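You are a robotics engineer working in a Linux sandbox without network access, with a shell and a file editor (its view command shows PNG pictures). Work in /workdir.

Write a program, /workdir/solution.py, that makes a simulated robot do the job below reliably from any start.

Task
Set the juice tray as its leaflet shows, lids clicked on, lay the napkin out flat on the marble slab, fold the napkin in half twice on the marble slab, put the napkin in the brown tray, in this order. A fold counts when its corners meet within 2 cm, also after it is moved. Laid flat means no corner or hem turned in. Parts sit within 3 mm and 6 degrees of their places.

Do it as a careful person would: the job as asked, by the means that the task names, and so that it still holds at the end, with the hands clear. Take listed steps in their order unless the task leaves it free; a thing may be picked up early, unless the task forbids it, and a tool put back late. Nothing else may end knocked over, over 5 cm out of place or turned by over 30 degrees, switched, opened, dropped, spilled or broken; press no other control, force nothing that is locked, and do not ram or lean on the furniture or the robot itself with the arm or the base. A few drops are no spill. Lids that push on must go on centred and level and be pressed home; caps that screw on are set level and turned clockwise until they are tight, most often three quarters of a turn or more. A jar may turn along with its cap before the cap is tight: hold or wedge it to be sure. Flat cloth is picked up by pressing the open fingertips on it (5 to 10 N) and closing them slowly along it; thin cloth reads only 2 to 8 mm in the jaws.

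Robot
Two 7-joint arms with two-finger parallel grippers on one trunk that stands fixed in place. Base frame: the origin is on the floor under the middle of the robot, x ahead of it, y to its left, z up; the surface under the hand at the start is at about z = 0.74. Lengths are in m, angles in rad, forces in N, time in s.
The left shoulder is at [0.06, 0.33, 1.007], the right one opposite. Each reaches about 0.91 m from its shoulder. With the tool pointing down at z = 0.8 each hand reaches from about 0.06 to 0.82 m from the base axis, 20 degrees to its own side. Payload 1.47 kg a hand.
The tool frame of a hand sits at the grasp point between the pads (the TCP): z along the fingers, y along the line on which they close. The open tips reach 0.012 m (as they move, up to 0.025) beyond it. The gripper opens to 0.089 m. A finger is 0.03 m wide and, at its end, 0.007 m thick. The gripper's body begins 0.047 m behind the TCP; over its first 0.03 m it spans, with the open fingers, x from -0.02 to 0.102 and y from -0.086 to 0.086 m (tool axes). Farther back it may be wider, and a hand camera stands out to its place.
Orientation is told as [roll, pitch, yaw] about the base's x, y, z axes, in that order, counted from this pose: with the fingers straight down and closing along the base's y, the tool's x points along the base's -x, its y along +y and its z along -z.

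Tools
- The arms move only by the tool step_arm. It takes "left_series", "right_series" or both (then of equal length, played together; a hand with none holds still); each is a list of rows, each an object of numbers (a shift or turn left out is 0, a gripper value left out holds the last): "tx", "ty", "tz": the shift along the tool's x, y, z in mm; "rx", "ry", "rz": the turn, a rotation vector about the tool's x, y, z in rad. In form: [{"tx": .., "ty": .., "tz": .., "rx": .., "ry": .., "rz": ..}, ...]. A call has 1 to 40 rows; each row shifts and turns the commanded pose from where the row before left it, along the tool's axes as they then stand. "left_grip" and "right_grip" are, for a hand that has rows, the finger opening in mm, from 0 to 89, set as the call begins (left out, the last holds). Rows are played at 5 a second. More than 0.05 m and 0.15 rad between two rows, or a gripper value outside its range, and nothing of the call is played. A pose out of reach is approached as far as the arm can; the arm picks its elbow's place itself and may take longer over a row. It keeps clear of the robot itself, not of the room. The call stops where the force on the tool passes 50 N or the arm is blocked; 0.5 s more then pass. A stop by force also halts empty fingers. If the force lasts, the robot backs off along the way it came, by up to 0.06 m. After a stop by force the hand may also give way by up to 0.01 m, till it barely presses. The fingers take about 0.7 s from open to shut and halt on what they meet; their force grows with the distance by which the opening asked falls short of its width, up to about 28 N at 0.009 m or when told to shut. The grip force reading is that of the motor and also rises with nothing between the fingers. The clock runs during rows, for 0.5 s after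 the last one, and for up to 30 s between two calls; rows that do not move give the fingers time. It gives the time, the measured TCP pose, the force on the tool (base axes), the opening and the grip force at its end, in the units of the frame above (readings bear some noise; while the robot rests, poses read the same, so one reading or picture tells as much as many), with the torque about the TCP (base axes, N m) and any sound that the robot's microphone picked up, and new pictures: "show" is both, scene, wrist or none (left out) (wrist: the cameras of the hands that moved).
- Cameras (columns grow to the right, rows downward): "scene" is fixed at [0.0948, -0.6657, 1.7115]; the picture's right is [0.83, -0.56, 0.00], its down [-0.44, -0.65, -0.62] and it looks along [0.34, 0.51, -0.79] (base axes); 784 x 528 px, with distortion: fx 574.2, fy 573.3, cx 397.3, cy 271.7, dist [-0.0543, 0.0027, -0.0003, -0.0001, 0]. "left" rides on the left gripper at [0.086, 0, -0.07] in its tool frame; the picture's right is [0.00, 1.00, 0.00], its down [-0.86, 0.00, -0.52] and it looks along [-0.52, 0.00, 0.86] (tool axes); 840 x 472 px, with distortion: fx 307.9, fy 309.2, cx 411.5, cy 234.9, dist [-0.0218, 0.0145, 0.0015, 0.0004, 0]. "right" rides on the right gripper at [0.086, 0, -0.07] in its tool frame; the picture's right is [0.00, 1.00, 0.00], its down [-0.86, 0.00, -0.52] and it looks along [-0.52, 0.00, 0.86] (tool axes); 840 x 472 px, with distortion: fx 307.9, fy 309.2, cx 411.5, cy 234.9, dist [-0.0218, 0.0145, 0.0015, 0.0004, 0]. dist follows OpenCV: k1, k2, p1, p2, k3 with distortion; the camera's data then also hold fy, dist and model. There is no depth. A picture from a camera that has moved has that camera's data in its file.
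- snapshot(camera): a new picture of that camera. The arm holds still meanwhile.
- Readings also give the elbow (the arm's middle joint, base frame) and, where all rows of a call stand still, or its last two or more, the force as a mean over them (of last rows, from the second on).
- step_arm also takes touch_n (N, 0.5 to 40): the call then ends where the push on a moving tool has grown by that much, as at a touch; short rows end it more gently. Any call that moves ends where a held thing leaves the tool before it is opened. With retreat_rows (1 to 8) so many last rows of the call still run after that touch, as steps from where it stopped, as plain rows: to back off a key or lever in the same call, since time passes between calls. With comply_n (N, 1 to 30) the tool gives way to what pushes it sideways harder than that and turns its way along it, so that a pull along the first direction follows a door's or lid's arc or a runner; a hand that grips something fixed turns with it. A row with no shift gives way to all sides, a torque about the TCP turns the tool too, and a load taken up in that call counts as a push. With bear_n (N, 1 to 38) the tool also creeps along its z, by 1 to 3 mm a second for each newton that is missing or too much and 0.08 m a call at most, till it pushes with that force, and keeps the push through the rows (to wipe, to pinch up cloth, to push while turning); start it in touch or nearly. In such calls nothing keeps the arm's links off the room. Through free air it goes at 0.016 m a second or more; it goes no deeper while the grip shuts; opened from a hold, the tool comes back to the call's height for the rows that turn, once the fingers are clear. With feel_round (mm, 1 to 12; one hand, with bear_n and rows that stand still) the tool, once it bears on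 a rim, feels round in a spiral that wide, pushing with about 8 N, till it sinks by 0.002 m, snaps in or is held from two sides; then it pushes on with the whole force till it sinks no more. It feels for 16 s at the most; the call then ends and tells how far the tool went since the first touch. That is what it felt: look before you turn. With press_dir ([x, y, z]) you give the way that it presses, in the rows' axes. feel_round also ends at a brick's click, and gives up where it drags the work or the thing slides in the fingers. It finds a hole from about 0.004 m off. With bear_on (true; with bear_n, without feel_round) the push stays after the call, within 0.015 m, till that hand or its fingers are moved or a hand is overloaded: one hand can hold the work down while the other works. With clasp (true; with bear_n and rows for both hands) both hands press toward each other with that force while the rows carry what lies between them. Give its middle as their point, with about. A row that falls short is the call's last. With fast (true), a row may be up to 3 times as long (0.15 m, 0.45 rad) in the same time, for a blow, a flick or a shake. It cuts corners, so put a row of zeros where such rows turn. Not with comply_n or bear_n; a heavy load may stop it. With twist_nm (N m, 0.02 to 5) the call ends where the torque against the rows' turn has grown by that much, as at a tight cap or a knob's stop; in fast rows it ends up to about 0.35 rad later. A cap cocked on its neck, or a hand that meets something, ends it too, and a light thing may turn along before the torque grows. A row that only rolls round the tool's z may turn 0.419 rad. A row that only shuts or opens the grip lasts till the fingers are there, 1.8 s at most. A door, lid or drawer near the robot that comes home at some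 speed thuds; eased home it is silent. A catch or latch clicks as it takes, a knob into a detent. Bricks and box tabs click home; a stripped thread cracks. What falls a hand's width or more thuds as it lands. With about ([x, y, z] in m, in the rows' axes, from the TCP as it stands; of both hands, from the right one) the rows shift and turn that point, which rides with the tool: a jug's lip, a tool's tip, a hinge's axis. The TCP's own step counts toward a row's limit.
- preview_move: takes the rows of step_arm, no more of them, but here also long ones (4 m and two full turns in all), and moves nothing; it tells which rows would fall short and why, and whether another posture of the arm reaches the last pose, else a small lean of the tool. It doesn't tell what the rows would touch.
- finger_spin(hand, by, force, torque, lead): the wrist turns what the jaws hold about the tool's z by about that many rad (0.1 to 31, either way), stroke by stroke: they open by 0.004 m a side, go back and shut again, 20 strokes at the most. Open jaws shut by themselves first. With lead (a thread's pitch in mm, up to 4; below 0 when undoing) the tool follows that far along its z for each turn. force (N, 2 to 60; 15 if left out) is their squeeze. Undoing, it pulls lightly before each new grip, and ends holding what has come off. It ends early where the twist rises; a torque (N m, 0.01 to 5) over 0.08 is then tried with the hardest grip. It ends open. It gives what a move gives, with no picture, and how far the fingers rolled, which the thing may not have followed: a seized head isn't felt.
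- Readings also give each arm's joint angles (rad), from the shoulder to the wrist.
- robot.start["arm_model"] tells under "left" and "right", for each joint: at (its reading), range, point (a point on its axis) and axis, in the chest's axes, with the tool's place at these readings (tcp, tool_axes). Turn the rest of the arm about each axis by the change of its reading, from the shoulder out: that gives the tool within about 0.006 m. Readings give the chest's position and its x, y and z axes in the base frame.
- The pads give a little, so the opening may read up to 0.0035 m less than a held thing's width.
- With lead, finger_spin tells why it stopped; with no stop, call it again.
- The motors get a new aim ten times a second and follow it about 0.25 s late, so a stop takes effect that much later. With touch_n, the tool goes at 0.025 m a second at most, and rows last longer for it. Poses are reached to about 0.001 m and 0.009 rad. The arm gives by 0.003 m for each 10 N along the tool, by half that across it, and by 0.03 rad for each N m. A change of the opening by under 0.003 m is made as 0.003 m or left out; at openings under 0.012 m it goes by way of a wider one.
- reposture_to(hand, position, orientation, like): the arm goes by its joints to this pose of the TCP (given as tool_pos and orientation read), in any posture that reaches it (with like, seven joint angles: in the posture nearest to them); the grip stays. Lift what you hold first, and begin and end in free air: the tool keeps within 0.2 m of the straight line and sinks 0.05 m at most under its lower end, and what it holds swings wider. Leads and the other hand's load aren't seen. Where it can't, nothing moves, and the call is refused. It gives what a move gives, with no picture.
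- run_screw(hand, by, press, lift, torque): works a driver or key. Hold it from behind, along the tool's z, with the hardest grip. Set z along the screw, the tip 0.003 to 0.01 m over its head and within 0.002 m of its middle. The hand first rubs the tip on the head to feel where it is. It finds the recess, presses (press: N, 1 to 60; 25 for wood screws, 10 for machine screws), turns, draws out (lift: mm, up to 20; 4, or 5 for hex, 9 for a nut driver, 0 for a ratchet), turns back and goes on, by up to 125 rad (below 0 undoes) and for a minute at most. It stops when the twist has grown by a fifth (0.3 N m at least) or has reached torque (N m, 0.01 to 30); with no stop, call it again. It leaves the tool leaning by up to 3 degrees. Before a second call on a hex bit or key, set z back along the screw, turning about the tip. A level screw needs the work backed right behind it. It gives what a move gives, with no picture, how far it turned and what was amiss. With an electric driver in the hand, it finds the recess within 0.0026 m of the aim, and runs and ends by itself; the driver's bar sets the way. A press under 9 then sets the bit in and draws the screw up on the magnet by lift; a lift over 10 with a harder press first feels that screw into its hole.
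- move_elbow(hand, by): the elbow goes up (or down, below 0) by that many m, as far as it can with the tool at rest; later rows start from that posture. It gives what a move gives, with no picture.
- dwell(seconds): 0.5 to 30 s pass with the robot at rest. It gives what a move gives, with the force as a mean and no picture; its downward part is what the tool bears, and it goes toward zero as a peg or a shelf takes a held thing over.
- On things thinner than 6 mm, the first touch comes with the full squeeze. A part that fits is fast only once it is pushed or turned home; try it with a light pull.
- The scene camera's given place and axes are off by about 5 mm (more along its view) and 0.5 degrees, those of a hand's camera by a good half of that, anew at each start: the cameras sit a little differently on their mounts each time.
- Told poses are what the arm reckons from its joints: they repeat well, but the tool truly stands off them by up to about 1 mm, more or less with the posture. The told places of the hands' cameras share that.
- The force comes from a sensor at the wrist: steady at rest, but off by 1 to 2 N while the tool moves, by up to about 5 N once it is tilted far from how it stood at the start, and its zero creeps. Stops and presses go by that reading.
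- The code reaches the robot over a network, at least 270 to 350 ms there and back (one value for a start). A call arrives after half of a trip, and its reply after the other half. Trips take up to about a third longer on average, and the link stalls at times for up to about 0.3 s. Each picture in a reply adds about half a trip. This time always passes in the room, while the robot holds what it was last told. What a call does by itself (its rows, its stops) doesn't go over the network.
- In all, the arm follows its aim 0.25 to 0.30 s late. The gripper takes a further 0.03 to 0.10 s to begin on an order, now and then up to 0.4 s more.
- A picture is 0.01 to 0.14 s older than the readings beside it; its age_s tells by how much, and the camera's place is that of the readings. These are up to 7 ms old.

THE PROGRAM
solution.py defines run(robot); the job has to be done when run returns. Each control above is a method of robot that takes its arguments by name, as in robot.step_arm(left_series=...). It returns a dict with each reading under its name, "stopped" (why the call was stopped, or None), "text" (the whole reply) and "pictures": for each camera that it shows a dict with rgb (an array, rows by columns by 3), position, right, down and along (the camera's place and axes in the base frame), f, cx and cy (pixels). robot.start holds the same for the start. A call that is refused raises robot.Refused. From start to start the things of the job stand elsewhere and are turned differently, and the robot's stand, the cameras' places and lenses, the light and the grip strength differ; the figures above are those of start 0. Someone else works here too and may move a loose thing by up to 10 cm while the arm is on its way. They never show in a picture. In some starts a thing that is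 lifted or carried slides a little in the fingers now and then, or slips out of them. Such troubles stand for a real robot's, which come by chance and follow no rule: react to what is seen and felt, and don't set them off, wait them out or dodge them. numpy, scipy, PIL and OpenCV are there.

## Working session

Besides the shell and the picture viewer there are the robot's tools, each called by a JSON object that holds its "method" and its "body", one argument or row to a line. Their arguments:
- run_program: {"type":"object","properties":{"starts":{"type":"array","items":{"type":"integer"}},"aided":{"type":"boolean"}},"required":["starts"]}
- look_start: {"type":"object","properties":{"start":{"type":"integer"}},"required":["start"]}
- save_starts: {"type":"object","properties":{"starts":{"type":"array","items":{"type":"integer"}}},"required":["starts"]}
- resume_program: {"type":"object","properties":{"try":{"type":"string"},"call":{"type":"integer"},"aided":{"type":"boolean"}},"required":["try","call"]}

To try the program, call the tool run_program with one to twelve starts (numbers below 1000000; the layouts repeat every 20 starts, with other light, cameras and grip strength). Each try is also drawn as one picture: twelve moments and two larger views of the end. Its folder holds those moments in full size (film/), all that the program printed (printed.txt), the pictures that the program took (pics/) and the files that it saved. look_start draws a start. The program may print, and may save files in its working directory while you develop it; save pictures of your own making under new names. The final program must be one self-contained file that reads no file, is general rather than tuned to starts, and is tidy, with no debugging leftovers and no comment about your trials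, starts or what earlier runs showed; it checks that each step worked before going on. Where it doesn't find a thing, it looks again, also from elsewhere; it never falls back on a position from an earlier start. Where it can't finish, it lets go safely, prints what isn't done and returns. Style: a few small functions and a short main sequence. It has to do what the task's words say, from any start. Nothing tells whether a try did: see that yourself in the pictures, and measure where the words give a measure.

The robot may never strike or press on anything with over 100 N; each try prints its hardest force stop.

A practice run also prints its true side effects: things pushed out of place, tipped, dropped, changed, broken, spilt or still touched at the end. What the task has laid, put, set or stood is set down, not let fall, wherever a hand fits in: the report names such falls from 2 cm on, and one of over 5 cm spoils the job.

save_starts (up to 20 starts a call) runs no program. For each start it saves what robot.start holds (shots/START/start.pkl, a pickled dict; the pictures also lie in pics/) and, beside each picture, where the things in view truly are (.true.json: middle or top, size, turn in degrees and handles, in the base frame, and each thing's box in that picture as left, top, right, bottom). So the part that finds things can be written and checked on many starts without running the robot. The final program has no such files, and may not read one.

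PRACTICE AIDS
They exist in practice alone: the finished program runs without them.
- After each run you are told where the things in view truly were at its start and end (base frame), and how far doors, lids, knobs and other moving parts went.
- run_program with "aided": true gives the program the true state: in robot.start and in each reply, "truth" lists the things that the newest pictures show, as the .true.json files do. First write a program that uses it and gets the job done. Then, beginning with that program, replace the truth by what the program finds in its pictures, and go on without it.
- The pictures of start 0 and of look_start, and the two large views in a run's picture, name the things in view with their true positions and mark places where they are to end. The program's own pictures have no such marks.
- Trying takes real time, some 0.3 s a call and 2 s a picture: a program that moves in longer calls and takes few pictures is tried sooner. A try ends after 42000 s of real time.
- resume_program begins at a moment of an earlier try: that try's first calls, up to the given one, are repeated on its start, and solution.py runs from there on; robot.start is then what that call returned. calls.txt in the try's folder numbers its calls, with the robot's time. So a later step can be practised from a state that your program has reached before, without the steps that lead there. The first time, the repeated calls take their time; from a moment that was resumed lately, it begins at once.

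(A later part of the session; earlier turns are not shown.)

{"method": "run_program", "body": {
  "starts": [0,1,2,4,7,8,11,13,14,16,17,19],
  "aided": true
}}

```text
start 0: the program ran to its end; ended at 1052 s after 497 calls; force stops 1, the hardest at 50 N; side effects: none; picture: runs/044_start0/film.png
truly, at the start (base frame, m): white spice shaker middle [0.586, -0.488, 0.767], turned -118.0 degrees; green juice cup middle [0.37, -0.088, 0.782], turned 124.0 degrees; steel straw middle [0.481, -0.467, 0.82], turned -89.0 degrees; orange juice cup middle [0.328, -0.184, 0.782], turned -84.0 degrees; steel straw middle [0.525, -0.466, 0.82], turned -89.0 degrees; green cup lid middle [0.36, -0.432, 0.754], turned -97.0 degrees; orange cup lid middle [0.386, -0.344, 0.754], turned 5.0 degrees; napkin middle [0.685, 0.177, 0.759], its own corners [[0.785, 0.207, 0.744], [0.773, 0.114, 0.741], [0.644, 0.035, 0.741], [0.612, 0.262, 0.741]], 40% lying open; marble slab top [0.465, 0.125, 0.74], turned -90.0 degrees; brown tray top [0.545, -0.185, 0.746], turned -90.0 degrees; clear shot beaker middle [0.355, -0.607, 0.767], turned -90.0 degrees; clear juicing bowl middle [0.38, -0.75, 0.767], turned -90.0 degrees; black pulp beaker middle [0.355, -0.522, 0.767], turned -90.0 degrees; orange shaft seal middle [0.455, -0.635, 0.746], turned -90.0 degrees; green froth sieve middle [0.44, -0.555, 0.752], turned -90.0 degrees; white wiper cage middle [0.37, -0.905, 0.771], turned -70.0 degrees
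truly, at the end (base frame, m): white spice shaker middle [0.545, -0.341, 0.773], turned -126.0 degrees; green juice cup middle [0.613, -0.342, 0.788], turned 85.0 degrees; steel straw middle [0.613, -0.342, 0.822], turned -72.0 degrees; orange juice cup middle [0.478, -0.341, 0.788], turned -113.0 degrees; steel straw middle [0.478, -0.34, 0.822], turned -89.0 degrees; green cup lid middle [0.613, -0.342, 0.839], turned 2.0 degrees; orange cup lid middle [0.478, -0.341, 0.839], turned 156.0 degrees; napkin middle [0.387, 0.155, 0.75], its own corners [[0.319, 0.033, 0.741], [0.493, 0.167, 0.741], [0.32, 0.284, 0.742], [0.432, 0.145, 0.745]], 43% lying open; marble slab top [0.465, 0.125, 0.74], turned -90.0 degrees; brown tray top [0.545, -0.185, 0.746], turned -90.0 degrees; black pulp beaker middle [0.355, -0.522, 0.767], turned -90.0 degrees; clear shot beaker middle [0.355, -0.607, 0.767], turned -90.0 degrees; green froth sieve middle [0.44, -0.555, 0.752], turned -90.0 degrees; green pusher middle [0.52, -0.56, 0.781], turned -90.0 degrees; orange shaft seal middle [0.455, -0.635, 0.746], turned -90.0 degrees; steel straw holder middle [0.503, -0.467, 0.762], turned -89.0 degrees
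The fingers lost the napkin or did not get it.
Not finished: the napkin is not folded and in the tray; the steps after that are not done either.

start 1: the program ran to its end; ended at 1083 s after 501 calls; force stops 0; side effects: none; picture: runs/044_start1/film.png
truly, at the start (base frame, m): white spice shaker middle [0.394, -0.28, 0.767], turned 161.0 degrees; green juice cup middle [0.38, 0.045, 0.782], turned -125.0 degrees; steel straw middle [0.456, -0.309, 0.82], turned -117.0 degrees; orange juice cup middle [0.398, -0.06, 0.782], turned -89.0 degrees; steel straw middle [0.496, -0.329, 0.82], turned -117.0 degrees; green cup lid middle [0.326, -0.241, 0.754], turned 178.0 degrees; orange cup lid middle [0.342, -0.15, 0.754], turned 62.0 degrees; napkin middle [0.705, 0.302, 0.756], its own corners [[0.777, 0.391, 0.746], [0.805, 0.328, 0.747], [0.748, 0.169, 0.741], [0.601, 0.333, 0.741]], 36% lying open; marble slab top [0.465, 0.275, 0.74], turned -90.0 degrees; brown tray top [0.545, -0.035, 0.746], turned -90.0 degrees; brown tray middle [0.545, -0.09, 0.751], turned -90.0 degrees; steel straw holder middle [0.476, -0.319, 0.762], turned -117.0 degrees; black pulp beaker middle [0.355, -0.372, 0.767], turned -90.0 degrees; green pusher middle [0.52, -0.41, 0.781], turned -90.0 degrees; green froth sieve middle [0.44, -0.405, 0.752], turned -90.0 degrees; clear shot beaker middle [0.355, -0.457, 0.767], turned -90.0 degrees
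truly, at the end (base frame, m): white spice shaker middle [0.545, -0.193, 0.773], turned -40.0 degrees; green juice cup middle [0.613, -0.191, 0.788], turned -159.0 degrees; steel straw middle [0.612, -0.191, 0.823], turned -105.0 degrees; orange juice cup middle [0.479, -0.193, 0.788], turned -139.0 degrees; steel straw middle [0.478, -0.194, 0.823], turned -84.0 degrees; green cup lid middle [0.613, -0.191, 0.839], turned 92.0 degrees; orange cup lid middle [0.479, -0.193, 0.839], turned -35.0 degrees; napkin middle [0.356, 0.286, 0.75], its own corners [[0.43, 0.268, 0.741], [0.319, 0.372, 0.741], [0.477, 0.326, 0.757], [0.327, 0.151, 0.741]], 48% lying open; marble slab top [0.465, 0.275, 0.74], turned -90.0 degrees; brown tray top [0.545, -0.035, 0.746], turned -90.0 degrees; clear shot beaker middle [0.355, -0.457, 0.767], turned -90.0 degrees; clear juicing bowl middle [0.38, -0.6, 0.767], turned -90.0 degrees; black pulp beaker middle [0.355, -0.372, 0.767], turned -90.0 degrees; orange shaft seal middle [0.455, -0.485, 0.746], turned -90.0 degrees; green froth sieve middle [0.44, -0.405, 0.752], turned -90.0 degrees; green pusher middle [0.52, -0.41, 0.781], turned -90.0 degrees
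The fingers lost the napkin or did not get it.
Not finished: the napkin is not folded and in the tray; the steps after that are not done either.

start 2: the program ran to its end; ended at 917 s after 444 calls; force stops 0; side effects: none; picture: runs/044_start2/film.png
truly, at the start (base frame, m): white spice shaker middle [0.531, -0.29, 0.767], turned -88.0 degrees; green juice cup middle [0.402, -0.131, 0.782], turned -83.0 degrees; steel straw middle [0.618, -0.294, 0.82], turned -103.0 degrees; orange juice cup middle [0.4, 0.089, 0.783], turned -121.0 degrees; steel straw middle [0.661, -0.303, 0.82], turned -103.0 degrees; green cup lid middle [0.428, -0.217, 0.754], turned -95.0 degrees; orange cup lid middle [0.401, -0.297, 0.754], turned 176.0 degrees; napkin middle [0.708, 0.332, 0.756], its own corners [[0.807, 0.376, 0.754], [0.805, 0.294, 0.744], [0.66, 0.182, 0.764], [0.615, 0.416, 0.741]], 44% lying open; marble slab top [0.515, 0.275, 0.74], turned -90.0 degrees; brown tray top [0.595, -0.035, 0.746], turned -90.0 degrees; clear juicing bowl middle [0.43, -0.6, 0.767], turned -90.0 degrees; white wiper cage middle [0.42, -0.755, 0.771], turned -70.0 degrees; clear shot beaker middle [0.405, -0.457, 0.767], turned -90.0 degrees; orange shaft seal middle [0.505, -0.485, 0.746], turned -90.0 degrees; black pulp beaker middle [0.405, -0.372, 0.767], turned -90.0 degrees; red juicer base middle [0.615, -0.635, 0.805], turned -90.0 degrees
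truly, at the end (base frame, m): white spice shaker middle [0.595, -0.193, 0.773], turned -169.0 degrees; green juice cup middle [0.661, -0.193, 0.788], turned -93.0 degrees; steel straw middle [0.528, -0.193, 0.823], turned -60.0 degrees; orange juice cup middle [0.529, -0.193, 0.788], turned -156.0 degrees; steel straw middle [0.66, -0.194, 0.822], turned -92.0 degrees; green cup lid middle [0.661, -0.193, 0.839], turned 128.0 degrees; orange cup lid middle [0.529, -0.193, 0.839], turned 103.0 degrees; napkin middle [0.478, 0.234, 0.746], its own corners [[0.542, 0.186, 0.742], [0.439, 0.31, 0.741], [0.389, 0.377, 0.741], [0.61, 0.231, 0.741]], 45% lying open; marble slab top [0.515, 0.275, 0.74], turned -90.0 degrees; brown tray top [0.595, -0.035, 0.746], turned -90.0 degrees; clear shot beaker middle [0.405, -0.457, 0.767], turned -90.0 degrees; clear juicing bowl middle [0.43, -0.6, 0.767], turned -90.0 degrees; black pulp beaker middle [0.405, -0.372, 0.767], turned -90.0 degrees; orange shaft seal middle [0.505, -0.485, 0.746], turned -90.0 degrees; green froth sieve middle [0.49, -0.405, 0.752], turned -90.0 degrees; green pusher middle [0.57, -0.41, 0.781], turned -90.0 degrees
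The fingers lost the napkin or did not get it.
The fingers lost the napkin or did not get it.
The fingers lost the napkin or did not get it.
The fingers lost the napkin or did not get it.
Not finished: the napkin is not folded and in the tray; the steps after that are not done either.

start 4: the program ran to its end; ended at 1349 s after 609 calls; force stops 0; side effects: none; picture: runs/044_start4/film.png
truly, at the start (base frame, m): white spice shaker middle [0.335, -0.13, 0.767], turned -156.0 degrees; green juice cup middle [0.336, 0.022, 0.782], turned 125.0 degrees; steel straw middle [0.505, -0.371, 0.82], turned -63.0 degrees; orange juice cup middle [0.308, -0.255, 0.782], turned 179.0 degrees; steel straw middle [0.544, -0.351, 0.82], turned -63.0 degrees; green cup lid middle [0.352, -0.345, 0.754], turned -109.0 degrees; orange cup lid middle [0.385, -0.253, 0.754], turned -102.0 degrees; napkin middle [0.6, 0.241, 0.759], its own corners [[0.69, 0.269, 0.758], [0.707, 0.205, 0.741], [0.58, 0.111, 0.756], [0.558, 0.313, 0.761]], 34% lying open; marble slab top [0.465, 0.225, 0.74], turned -90.0 degrees; brown tray top [0.545, -0.085, 0.746], turned -90.0 degrees; clear juicing bowl middle [0.38, -0.65, 0.767], turned -90.0 degrees; clear shot beaker middle [0.355, -0.507, 0.767], turned -90.0 degrees; orange shaft seal middle [0.455, -0.535, 0.746], turned -90.0 degrees; white wiper cage middle [0.37, -0.805, 0.771], turned -70.0 degrees; black pulp beaker middle [0.355, -0.422, 0.767], turned -90.0 degrees; green froth sieve middle [0.44, -0.455, 0.752], turned -90.0 degrees
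truly, at the end (base frame, m): white spice shaker middle [0.544, -0.243, 0.773], turned 169.0 degrees; green juice cup middle [0.61, -0.241, 0.788], turned 84.0 degrees; steel straw middle [0.477, -0.241, 0.823], turned -83.0 degrees; orange juice cup middle [0.478, -0.241, 0.788], turned 177.0 degrees; steel straw middle [0.609, -0.24, 0.822], turned -42.0 degrees; green cup lid middle [0.61, -0.241, 0.839], turned -13.0 degrees; orange cup lid middle [0.478, -0.241, 0.839], turned 110.0 degrees; napkin middle [0.382, 0.271, 0.755], its own corners [[0.338, 0.136, 0.744], [0.447, 0.287, 0.741], [0.355, 0.276, 0.753], [0.428, 0.286, 0.755]], 26% lying open; marble slab top [0.465, 0.225, 0.74], turned -90.0 degrees; brown tray top [0.545, -0.085, 0.746], turned -90.0 degrees; clear shot beaker middle [0.355, -0.507, 0.767], turned -90.0 degrees; black pulp beaker middle [0.355, -0.422, 0.767], turned -90.0 degrees; clear juicing bowl middle [0.38, -0.65, 0.767], turned -90.0 degrees; green froth sieve middle [0.44, -0.455, 0.752], turned -90.0 degrees; orange shaft seal middle [0.455, -0.535, 0.746], turned -90.0 degrees; green pusher middle [0.52, -0.46, 0.781], turned -90.0 degrees
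Not finished: the napkin is not folded and in the tray; the steps after that are not done either.

start 7: the program ran to its end; ended at 821 s after 407 calls; force stops 0; side effects: none; picture: runs/044_start7/film.png
truly, at the start (base frame, m): white spice shaker middle [0.487, -0.423, 0.767], turned 169.0 degrees; green juice cup middle [0.209, -0.042, 0.782], turned 42.0 degrees; steel straw middle [0.387, -0.398, 0.82], turned -82.0 degrees; orange juice cup middle [0.252, -0.136, 0.782], turned -69.0 degrees; steel straw middle [0.431, -0.392, 0.82], turned -82.0 degrees; green cup lid middle [0.287, -0.329, 0.754], turned -74.0 degrees; orange cup lid middle [0.235, -0.245, 0.754], turned -88.0 degrees; napkin middle [0.519, 0.201, 0.755], its own corners [[0.593, 0.254, 0.757], [0.625, 0.206, 0.741], [0.556, 0.066, 0.747], [0.391, 0.229, 0.741]], 41% lying open; marble slab top [0.365, 0.175, 0.74], turned -90.0 degrees; brown tray top [0.445, -0.135, 0.746], turned -90.0 degrees; brown tray middle [0.445, -0.19, 0.751], turned -90.0 degrees; steel straw holder middle [0.409, -0.395, 0.762], turned -82.0 degrees; leaflet middle [0.707, -0.221, 0.873], turned -83.0 degrees; green pusher middle [0.42, -0.51, 0.781], turned -90.0 degrees; black pulp beaker middle [0.255, -0.472, 0.767], turned -90.0 degrees; green froth sieve middle [0.34, -0.505, 0.752], turned -90.0 degrees
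truly, at the end (base frame, m): white spice shaker middle [0.445, -0.291, 0.773], turned -112.0 degrees; green juice cup middle [0.511, -0.29, 0.788], turned -15.0 degrees; steel straw middle [0.511, -0.289, 0.822], turned -64.0 degrees; orange juice cup middle [0.379, -0.29, 0.788], turned -60.0 degrees; steel straw middle [0.378, -0.29, 0.822], turned -80.0 degrees; green cup lid middle [0.511, -0.29, 0.839], turned -74.0 degrees; orange cup lid middle [0.379, -0.29, 0.839], turned -106.0 degrees; napkin middle [0.384, 0.208, 0.747], its own corners [[0.249, 0.31, 0.741], [0.447, 0.23, 0.741], [0.512, 0.094, 0.741], [0.371, 0.121, 0.741]], 48% lying open; marble slab top [0.365, 0.175, 0.74], turned -90.0 degrees; brown tray top [0.445, -0.135, 0.746], turned -90.0 degrees; green pusher middle [0.42, -0.51, 0.781], turned -90.0 degrees; green froth sieve middle [0.34, -0.505, 0.752], turned -90.0 degrees; clear shot beaker middle [0.255, -0.557, 0.767], turned -90.0 degrees; black pulp beaker middle [0.255, -0.472, 0.767], turned -90.0 degrees; orange shaft seal middle [0.355, -0.585, 0.746], turned -90.0 degrees; steel straw holder middle [0.409, -0.394, 0.762], turned -82.0 degrees
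The fingers lost the napkin or did not get it.
Not finished: the napkin is not folded and in the tray; the steps after that are not done either.

start 8: the program ran to its end; ended at 1126 s after 503 calls; force stops 1, the hardest at 50 N; side effects: none; picture: runs/044_start8/film.png
truly, at the start (base frame, m): white spice shaker middle [0.615, -0.302, 0.767], turned -12.0 degrees; green juice cup middle [0.361, -0.009, 0.782], turned 137.0 degrees; steel straw middle [0.512, -0.303, 0.82], turned -102.0 degrees; orange juice cup middle [0.327, -0.109, 0.782], turned -176.0 degrees; steel straw middle [0.555, -0.312, 0.82], turned -102.0 degrees; green cup lid middle [0.323, -0.262, 0.754], turned 59.0 degrees; orange cup lid middle [0.434, -0.326, 0.754], turned -9.0 degrees; napkin middle [0.651, 0.337, 0.755], its own corners [[0.705, 0.415, 0.751], [0.761, 0.356, 0.741], [0.705, 0.202, 0.741], [0.531, 0.348, 0.741]], 41% lying open; marble slab top [0.465, 0.275, 0.74], turned -90.0 degrees; brown tray top [0.545, -0.035, 0.746], turned -90.0 degrees; black pulp beaker middle [0.355, -0.372, 0.767], turned -90.0 degrees; steel straw holder middle [0.534, -0.308, 0.762], turned -102.0 degrees; green froth sieve middle [0.44, -0.405, 0.752], turned -90.0 degrees; green pusher middle [0.52, -0.41, 0.781], turned -90.0 degrees; brown tray middle [0.545, -0.09, 0.751], turned -90.0 degrees; clear shot beaker middle [0.355, -0.457, 0.767], turned -90.0 degrees
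truly, at the end (base frame, m): white spice shaker middle [0.546, -0.193, 0.773], turned 31.0 degrees; green juice cup middle [0.612, -0.192, 0.788], turned 105.0 degrees; steel straw middle [0.479, -0.193, 0.822], turned -88.0 degrees; orange juice cup middle [0.478, -0.193, 0.788], turned -121.0 degrees; steel straw middle [0.612, -0.192, 0.822], turned -91.0 degrees; green cup lid middle [0.612, -0.192, 0.839], turned 105.0 degrees; orange cup lid middle [0.478, -0.193, 0.839], turned 129.0 degrees; napkin middle [0.35, 0.262, 0.753], its own corners [[0.362, 0.149, 0.741], [0.435, 0.258, 0.748], [0.325, 0.368, 0.741], [0.405, 0.188, 0.741]], 34% lying open; marble slab top [0.465, 0.275, 0.74], turned -90.0 degrees; brown tray top [0.545, -0.035, 0.746], turned -90.0 degrees; clear shot beaker middle [0.355, -0.457, 0.767], turned -90.0 degrees; clear juicing bowl middle [0.38, -0.6, 0.767], turned -90.0 degrees; black pulp beaker middle [0.355, -0.372, 0.767], turned -90.0 degrees; orange shaft seal middle [0.455, -0.485, 0.746], turned -90.0 degrees; green froth sieve middle [0.44, -0.405, 0.752], turned -90.0 degrees; green pusher middle [0.52, -0.41, 0.781], turned -90.0 degrees
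The fingers lost the napkin or did not get it.
Not finished: the napkin is not folded and in the tray; the steps after that are not done either.

start 11: the program ran to its end; ended at 1008 s after 485 calls; force stops 0; side effects: none; picture: runs/044_start11/film.png
truly, at the start (base frame, m): white spice shaker middle [0.728, -0.39, 0.767], turned -52.0 degrees; green juice cup middle [0.361, -0.05, 0.782], turned -85.0 degrees; steel straw middle [0.497, -0.417, 0.82], turned -94.0 degrees; orange juice cup middle [0.378, -0.154, 0.782], turned 97.0 degrees; steel straw middle [0.541, -0.419, 0.82], turned -94.0 degrees; green cup lid middle [0.378, -0.333, 0.754], turned 15.0 degrees; orange cup lid middle [0.353, -0.236, 0.754], turned 167.0 degrees; napkin middle [0.641, 0.227, 0.759], its own corners [[0.735, 0.262, 0.742], [0.711, 0.163, 0.741], [0.564, 0.111, 0.784], [0.581, 0.319, 0.741]], 38% lying open; marble slab top [0.465, 0.175, 0.74], turned -90.0 degrees; brown tray top [0.545, -0.135, 0.746], turned -90.0 degrees; brown tray middle [0.545, -0.19, 0.751], turned -90.0 degrees; steel straw holder middle [0.519, -0.418, 0.762], turned -94.0 degrees; black pulp beaker middle [0.355, -0.472, 0.767], turned -90.0 degrees; green pusher middle [0.52, -0.51, 0.781], turned -90.0 degrees; green froth sieve middle [0.44, -0.505, 0.752], turned -90.0 degrees
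truly, at the end (base frame, m): white spice shaker middle [0.544, -0.291, 0.773], turned 91.0 degrees; green juice cup middle [0.61, -0.291, 0.788], turned -123.0 degrees; steel straw middle [0.61, -0.29, 0.822], turned -78.0 degrees; orange juice cup middle [0.479, -0.291, 0.788], turned 36.0 degrees; steel straw middle [0.477, -0.291, 0.823], turned -85.0 degrees; green cup lid middle [0.61, -0.291, 0.839], turned 162.0 degrees; orange cup lid middle [0.479, -0.291, 0.839], turned 67.0 degrees; napkin middle [0.362, 0.192, 0.749], its own corners [[0.436, 0.176, 0.741], [0.319, 0.289, 0.741], [0.416, 0.15, 0.741], [0.348, 0.049, 0.746]], 47% lying open; marble slab top [0.465, 0.175, 0.74], turned -90.0 degrees; brown tray top [0.545, -0.135, 0.746], turned -90.0 degrees; clear shot beaker middle [0.355, -0.557, 0.767], turned -90.0 degrees; black pulp beaker middle [0.355, -0.472, 0.767], turned -90.0 degrees; green froth sieve middle [0.44, -0.505, 0.752], turned -90.0 degrees; orange shaft seal middle [0.455, -0.585, 0.746], turned -90.0 degrees; green pusher middle [0.52, -0.51, 0.781], turned -90.0 degrees; clear juicing bowl middle [0.38, -0.7, 0.767], turned -90.0 degrees
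The fingers lost the napkin or did not get it.
Not finished: the napkin is not folded and in the tray; the steps after that are not done either.

start 13: the program ran to its end; ended at 850 s after 418 calls; force stops 0; side effects: none; picture: runs/044_start13/film.png
truly, at the start (base frame, m): white spice shaker middle [0.44, -0.41, 0.767], turned -24.0 degrees; green juice cup middle [0.353, -0.019, 0.783], turned 37.0 degrees; steel straw middle [0.564, -0.398, 0.82], turned -103.0 degrees; orange juice cup middle [0.343, -0.107, 0.782], turned -97.0 degrees; steel straw middle [0.606, -0.408, 0.82], turned -103.0 degrees; green cup lid middle [0.344, -0.377, 0.754], turned -13.0 degrees; orange cup lid middle [0.351, -0.26, 0.754], turned -86.0 degrees; napkin middle [0.664, 0.198, 0.757], its own corners [[0.756, 0.261, 0.744], [0.77, 0.177, 0.747], [0.667, 0.067, 0.777], [0.562, 0.25, 0.741]], 37% lying open; marble slab top [0.465, 0.175, 0.74], turned -90.0 degrees; brown tray top [0.545, -0.135, 0.746], turned -90.0 degrees; brown tray middle [0.545, -0.19, 0.751], turned -90.0 degrees; steel straw holder middle [0.585, -0.403, 0.762], turned -103.0 degrees; black pulp beaker middle [0.355, -0.472, 0.767], turned -90.0 degrees; green pusher middle [0.52, -0.51, 0.781], turned -90.0 degrees; green froth sieve middle [0.44, -0.505, 0.752], turned -90.0 degrees; leaflet middle [0.812, -0.191, 0.873], turned -85.0 degrees
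truly, at the end (base frame, m): white spice shaker middle [0.543, -0.293, 0.773], turned -160.0 degrees; green juice cup middle [0.609, -0.294, 0.788], turned -6.0 degrees; steel straw middle [0.475, -0.292, 0.822], turned -68.0 degrees; orange juice cup middle [0.476, -0.292, 0.788], turned -144.0 degrees; steel straw middle [0.609, -0.294, 0.822], turned -90.0 degrees; green cup lid middle [0.609, -0.294, 0.839], turned 67.0 degrees; orange cup lid middle [0.476, -0.292, 0.839], turned -173.0 degrees; napkin middle [0.508, 0.189, 0.742], its own corners [[0.633, 0.038, 0.742], [0.374, 0.079, 0.745], [0.389, 0.332, 0.745], [0.649, 0.303, 0.75]], 96% lying open; marble slab top [0.465, 0.175, 0.74], turned -90.0 degrees; brown tray top [0.544, -0.135, 0.746], turned -90.0 degrees; clear shot beaker middle [0.355, -0.557, 0.767], turned -90.0 degrees; black pulp beaker middle [0.355, -0.472, 0.767], turned -90.0 degrees; green froth sieve middle [0.44, -0.505, 0.752], turned -90.0 degrees; orange shaft seal middle [0.455, -0.585, 0.746], turned -90.0 degrees; green pusher middle [0.52, -0.51, 0.781], turned -90.0 degrees; clear juicing bowl middle [0.38, -0.7, 0.767], turned -90.0 degrees
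The fingers lost the napkin or did not get it.
Not finished: the napkin is not folded and in the tray; the steps after that are not done either.

start 14: the program ran to its end; ended at 921 s after 430 calls; force stops 0; side effects: none; picture: runs/044_start14/film.png
truly, at the start (base frame, m): white spice shaker middle [0.311, -0.286, 0.767], turned 95.0 degrees; green juice cup middle [0.276, 0.044, 0.782], turned 133.0 degrees; steel straw middle [0.489, -0.339, 0.82], turned -71.0 degrees; orange juice cup middle [0.262, -0.05, 0.782], turned -130.0 degrees; steel straw middle [0.531, -0.325, 0.82], turned -71.0 degrees; green cup lid middle [0.217, -0.261, 0.754], turned -123.0 degrees; orange cup lid middle [0.267, -0.149, 0.754], turned -83.0 degrees; napkin middle [0.585, 0.291, 0.755], its own corners [[0.648, 0.351, 0.779], [0.697, 0.286, 0.741], [0.615, 0.174, 0.766], [0.469, 0.331, 0.741]], 41% lying open; marble slab top [0.365, 0.275, 0.74], turned -90.0 degrees; brown tray top [0.445, -0.035, 0.746], turned -90.0 degrees; leaflet middle [0.723, -0.054, 0.873], turned -81.0 degrees; steel straw holder middle [0.51, -0.332, 0.762], turned -71.0 degrees; brown tray middle [0.445, -0.09, 0.751], turned -90.0 degrees; red feed hopper middle [0.515, -0.425, 0.76], turned -90.0 degrees; green pusher middle [0.42, -0.41, 0.781], turned -90.0 degrees; green froth sieve middle [0.34, -0.405, 0.752], turned -90.0 degrees
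truly, at the end (base frame, m): white spice shaker middle [0.444, -0.193, 0.773], turned 7.0 degrees; green juice cup middle [0.51, -0.193, 0.788], turned 90.0 degrees; steel straw middle [0.51, -0.194, 0.822], turned -51.0 degrees; orange juice cup middle [0.379, -0.193, 0.788], turned 170.0 degrees; steel straw middle [0.379, -0.194, 0.822], turned -88.0 degrees; green cup lid middle [0.51, -0.193, 0.839], turned -147.0 degrees; orange cup lid middle [0.379, -0.193, 0.839], turned 166.0 degrees; napkin middle [0.279, 0.253, 0.748], its own corners [[0.241, 0.214, 0.752], [0.34, 0.109, 0.741], [0.428, 0.349, 0.741], [0.223, 0.331, 0.744]], 70% lying open; marble slab top [0.365, 0.275, 0.74], turned -90.0 degrees; brown tray top [0.445, -0.035, 0.746], turned -90.0 degrees; clear juicing bowl middle [0.28, -0.6, 0.767], turned -90.0 degrees; clear shot beaker middle [0.255, -0.457, 0.767], turned -90.0 degrees; orange shaft seal middle [0.355, -0.485, 0.746], turned -90.0 degrees; green pusher middle [0.42, -0.41, 0.781], turned -90.0 degrees; green froth sieve middle [0.34, -0.405, 0.752], turned -90.0 degrees; red juicer base middle [0.465, -0.635, 0.805], turned -90.0 degrees
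Not finished: the napkin is not folded and in the tray; the steps after that are not done either.

start 16: the program ran to its end; ended at 690 s after 333 calls; force stops 0; side effects: none; picture: runs/044_start16/film.png
truly, at the start (base frame, m): white spice shaker middle [0.44, -0.212, 0.767], turned -19.0 degrees; green juice cup middle [0.398, 0.044, 0.783], turned -109.0 degrees; steel straw middle [0.576, -0.383, 0.82], turned -86.0 degrees; orange juice cup middle [0.415, -0.127, 0.782], turned -101.0 degrees; steel straw middle [0.62, -0.38, 0.82], turned -86.0 degrees; green cup lid middle [0.423, -0.334, 0.754], turned -159.0 degrees; orange cup lid middle [0.371, -0.208, 0.754], turned -172.0 degrees; napkin middle [0.693, 0.266, 0.758], its own corners [[0.789, 0.308, 0.741], [0.781, 0.22, 0.744], [0.692, 0.14, 0.769], [0.598, 0.315, 0.741]], 34% lying open; marble slab top [0.515, 0.225, 0.74], turned -90.0 degrees; brown tray top [0.595, -0.085, 0.746], turned -90.0 degrees; brown tray middle [0.595, -0.14, 0.751], turned -90.0 degrees; black pulp beaker middle [0.405, -0.422, 0.767], turned -90.0 degrees; steel straw holder middle [0.598, -0.382, 0.762], turned -86.0 degrees; green froth sieve middle [0.49, -0.455, 0.752], turned -90.0 degrees; green pusher middle [0.57, -0.46, 0.781], turned -90.0 degrees; clear shot beaker middle [0.405, -0.507, 0.767], turned -90.0 degrees
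truly, at the end (base frame, m): white spice shaker middle [0.597, -0.241, 0.773], turned 2.0 degrees; green juice cup middle [0.662, -0.242, 0.788], turned -146.0 degrees; steel straw middle [0.53, -0.24, 0.822], turned -81.0 degrees; orange juice cup middle [0.53, -0.241, 0.788], turned -119.0 degrees; steel straw middle [0.662, -0.242, 0.822], turned -74.0 degrees; green cup lid middle [0.662, -0.242, 0.839], turned -59.0 degrees; orange cup lid middle [0.53, -0.241, 0.839], turned 43.0 degrees; napkin middle [0.596, -0.089, 0.751], its own corners [[0.541, -0.019, 0.749], [0.528, -0.028, 0.748], [0.532, -0.022, 0.747], [0.528, -0.042, 0.75]], 26% lying open; marble slab top [0.515, 0.225, 0.74], turned -90.0 degrees; brown tray top [0.595, -0.085, 0.746], turned -90.0 degrees; clear shot beaker middle [0.405, -0.507, 0.767], turned -90.0 degrees; black pulp beaker middle [0.405, -0.422, 0.767], turned -90.0 degrees; clear juicing bowl middle [0.43, -0.65, 0.767], turned -90.0 degrees; green froth sieve middle [0.49, -0.455, 0.752], turned -90.0 degrees; orange shaft seal middle [0.505, -0.535, 0.746], turned -90.0 degrees; green pusher middle [0.57, -0.46, 0.781], turned -90.0 degrees
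The tray is set and the folded napkin lies in it.

start 17: the program crashed; ended at 1087 s after 509 calls; force stops 0; side effects: none; picture: runs/044_start17/film.png
truly, at the start (base frame, m): white spice shaker middle [0.563, -0.33, 0.767], turned 88.0 degrees; green juice cup middle [0.329, 0.016, 0.782], turned 157.0 degrees; steel straw middle [0.421, -0.375, 0.82], turned -96.0 degrees; orange juice cup middle [0.291, -0.068, 0.782], turned -90.0 degrees; steel straw middle [0.465, -0.38, 0.82], turned -96.0 degrees; green cup lid middle [0.28, -0.319, 0.754], turned -127.0 degrees; orange cup lid middle [0.292, -0.17, 0.754], turned -81.0 degrees; napkin middle [0.57, 0.245, 0.76], its own corners [[0.656, 0.278, 0.747], [0.656, 0.194, 0.741], [0.536, 0.118, 0.786], [0.477, 0.325, 0.741]], 39% lying open; marble slab top [0.415, 0.225, 0.74], turned -90.0 degrees; brown tray top [0.495, -0.085, 0.746], turned -90.0 degrees; steel straw holder middle [0.443, -0.378, 0.762], turned -96.0 degrees; brown tray middle [0.495, -0.14, 0.751], turned -90.0 degrees; green pusher middle [0.47, -0.46, 0.781], turned -90.0 degrees; green froth sieve middle [0.39, -0.455, 0.752], turned -90.0 degrees; black pulp beaker middle [0.305, -0.422, 0.767], turned -90.0 degrees; red feed hopper middle [0.565, -0.475, 0.76], turned -90.0 degrees
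truly, at the end (base frame, m): white spice shaker middle [0.495, -0.243, 0.773], turned 62.0 degrees; green juice cup middle [0.562, -0.243, 0.788], turned 114.0 degrees; steel straw middle [0.562, -0.243, 0.822], turned -79.0 degrees; orange juice cup middle [0.43, -0.243, 0.788], turned -136.0 degrees; steel straw middle [0.43, -0.244, 0.823], turned -91.0 degrees; green cup lid middle [0.562, -0.243, 0.839], turned -134.0 degrees; orange cup lid middle [0.43, -0.243, 0.839], turned -127.0 degrees; napkin middle [0.365, 0.234, 0.746], its own corners [[0.322, 0.13, 0.76], [0.28, 0.337, 0.741], [0.514, 0.349, 0.741], [0.423, 0.145, 0.741]], 77% lying open; marble slab top [0.415, 0.225, 0.74], turned -90.0 degrees; brown tray top [0.495, -0.085, 0.746], turned -90.0 degrees; brown tray middle [0.495, -0.14, 0.751], turned -90.0 degrees; steel straw holder middle [0.443, -0.378, 0.762], turned -97.0 degrees; black pulp beaker middle [0.305, -0.422, 0.767], turned -90.0 degrees; green froth sieve middle [0.39, -0.455, 0.752], turned -90.0 degrees; green pusher middle [0.47, -0.46, 0.781], turned -90.0 degrees; red feed hopper middle [0.565, -0.475, 0.76], turned -90.0 degrees
Not finished: the napkin is not folded and in the tray; the steps after that are not done either.
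Traceback (most recent call last):
  File "solution.py", line 1099, in run
    rig.park(hand)
    ~~~~~~~~^^^^^^
  File "solution.py", line 265, in park
    self.reposture(hand, at(SHOULDER[hand] * (1, 1.6) + (0.27, 0), 1.02), np.pi)
    ~~~~~~~~~~~~~~^^^^^^^^^^^^^^^^^^^^^^^^^^^^^^^^^^^^^^^^^^^^^^^^^^^^^^^^^^^^^^
  File "solution.py", line 259, in reposture
    self.state = self.robot.reposture_to(hand=hand, position=position.tolist(),
                 ~~~~~~~~~~~~~~~~~~~~~~~^^^^^^^^^^^^^^^^^^^^^^^^^^^^^^^^^^^^^^^
  File "solution.py", line 39, in call
    try: st=f(**kw)
            ~^^^^^^
Refused: it found no way there; nothing moved

start 19: the program ran to its end; ended at 1030 s after 517 calls; force stops 0; side effects: none; picture: runs/044_start19/film.png
truly, at the start (base frame, m): white spice shaker middle [0.657, -0.392, 0.767], turned 47.0 degrees; green juice cup middle [0.288, 0.044, 0.783], turned 173.0 degrees; steel straw middle [0.436, -0.344, 0.82], turned -123.0 degrees; orange juice cup middle [0.318, -0.083, 0.782], turned -126.0 degrees; steel straw middle [0.473, -0.368, 0.82], turned -123.0 degrees; green cup lid middle [0.315, -0.275, 0.754], turned -97.0 degrees; orange cup lid middle [0.285, -0.178, 0.754], turned -14.0 degrees; napkin middle [0.655, 0.256, 0.756], its own corners [[0.75, 0.292, 0.743], [0.753, 0.236, 0.743], [0.624, 0.116, 0.779], [0.561, 0.333, 0.741]], 39% lying open; marble slab top [0.415, 0.225, 0.74], turned -90.0 degrees; brown tray top [0.495, -0.085, 0.746], turned -90.0 degrees; brown tray middle [0.495, -0.14, 0.751], turned -90.0 degrees; steel straw holder middle [0.455, -0.356, 0.762], turned -123.0 degrees; green pusher middle [0.47, -0.46, 0.781], turned -90.0 degrees; black pulp beaker middle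 [0.305, -0.422, 0.767], turned -90.0 degrees; green froth sieve middle [0.39, -0.455, 0.752], turned -90.0 degrees; leaflet middle [0.758, -0.136, 0.873], turned -92.0 degrees
truly, at the end (base frame, m): white spice shaker middle [0.494, -0.241, 0.773], turned -124.0 degrees; green juice cup middle [0.561, -0.243, 0.788], turned 127.0 degrees; steel straw middle [0.561, -0.242, 0.822], turned -103.0 degrees; orange juice cup middle [0.43, -0.242, 0.788], turned -158.0 degrees; steel straw middle [0.43, -0.241, 0.822], turned -133.0 degrees; green cup lid middle [0.561, -0.243, 0.839], turned 3.0 degrees; orange cup lid middle [0.43, -0.242, 0.839], turned -103.0 degrees; napkin middle [0.338, 0.269, 0.754], its own corners [[0.314, 0.335, 0.756], [0.304, 0.147, 0.753], [0.435, 0.329, 0.741], [0.409, 0.374, 0.741]], 34% lying open; marble slab top [0.415, 0.225, 0.74], turned -90.0 degrees; brown tray top [0.495, -0.085, 0.746], turned -90.0 degrees; clear shot beaker middle [0.305, -0.507, 0.767], turned -90.0 degrees; black pulp beaker middle [0.305, -0.422, 0.767], turned -90.0 degrees; green froth sieve middle [0.39, -0.455, 0.752], turned -90.0 degrees; orange shaft seal middle [0.405, -0.535, 0.746], turned -90.0 degrees; green pusher middle [0.47, -0.46, 0.781], turned -90.0 degrees; clear juicing bowl middle [0.33, -0.65, 0.767], turned -90.0 degrees
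The fingers lost the napkin or did not get it.
The fingers lost the napkin or did not get it.
The fingers lost the napkin or did not get it.
The fingers lost the napkin or did not get it.
Not finished: the napkin is not folded and in the tray; the steps after that are not done either.
```

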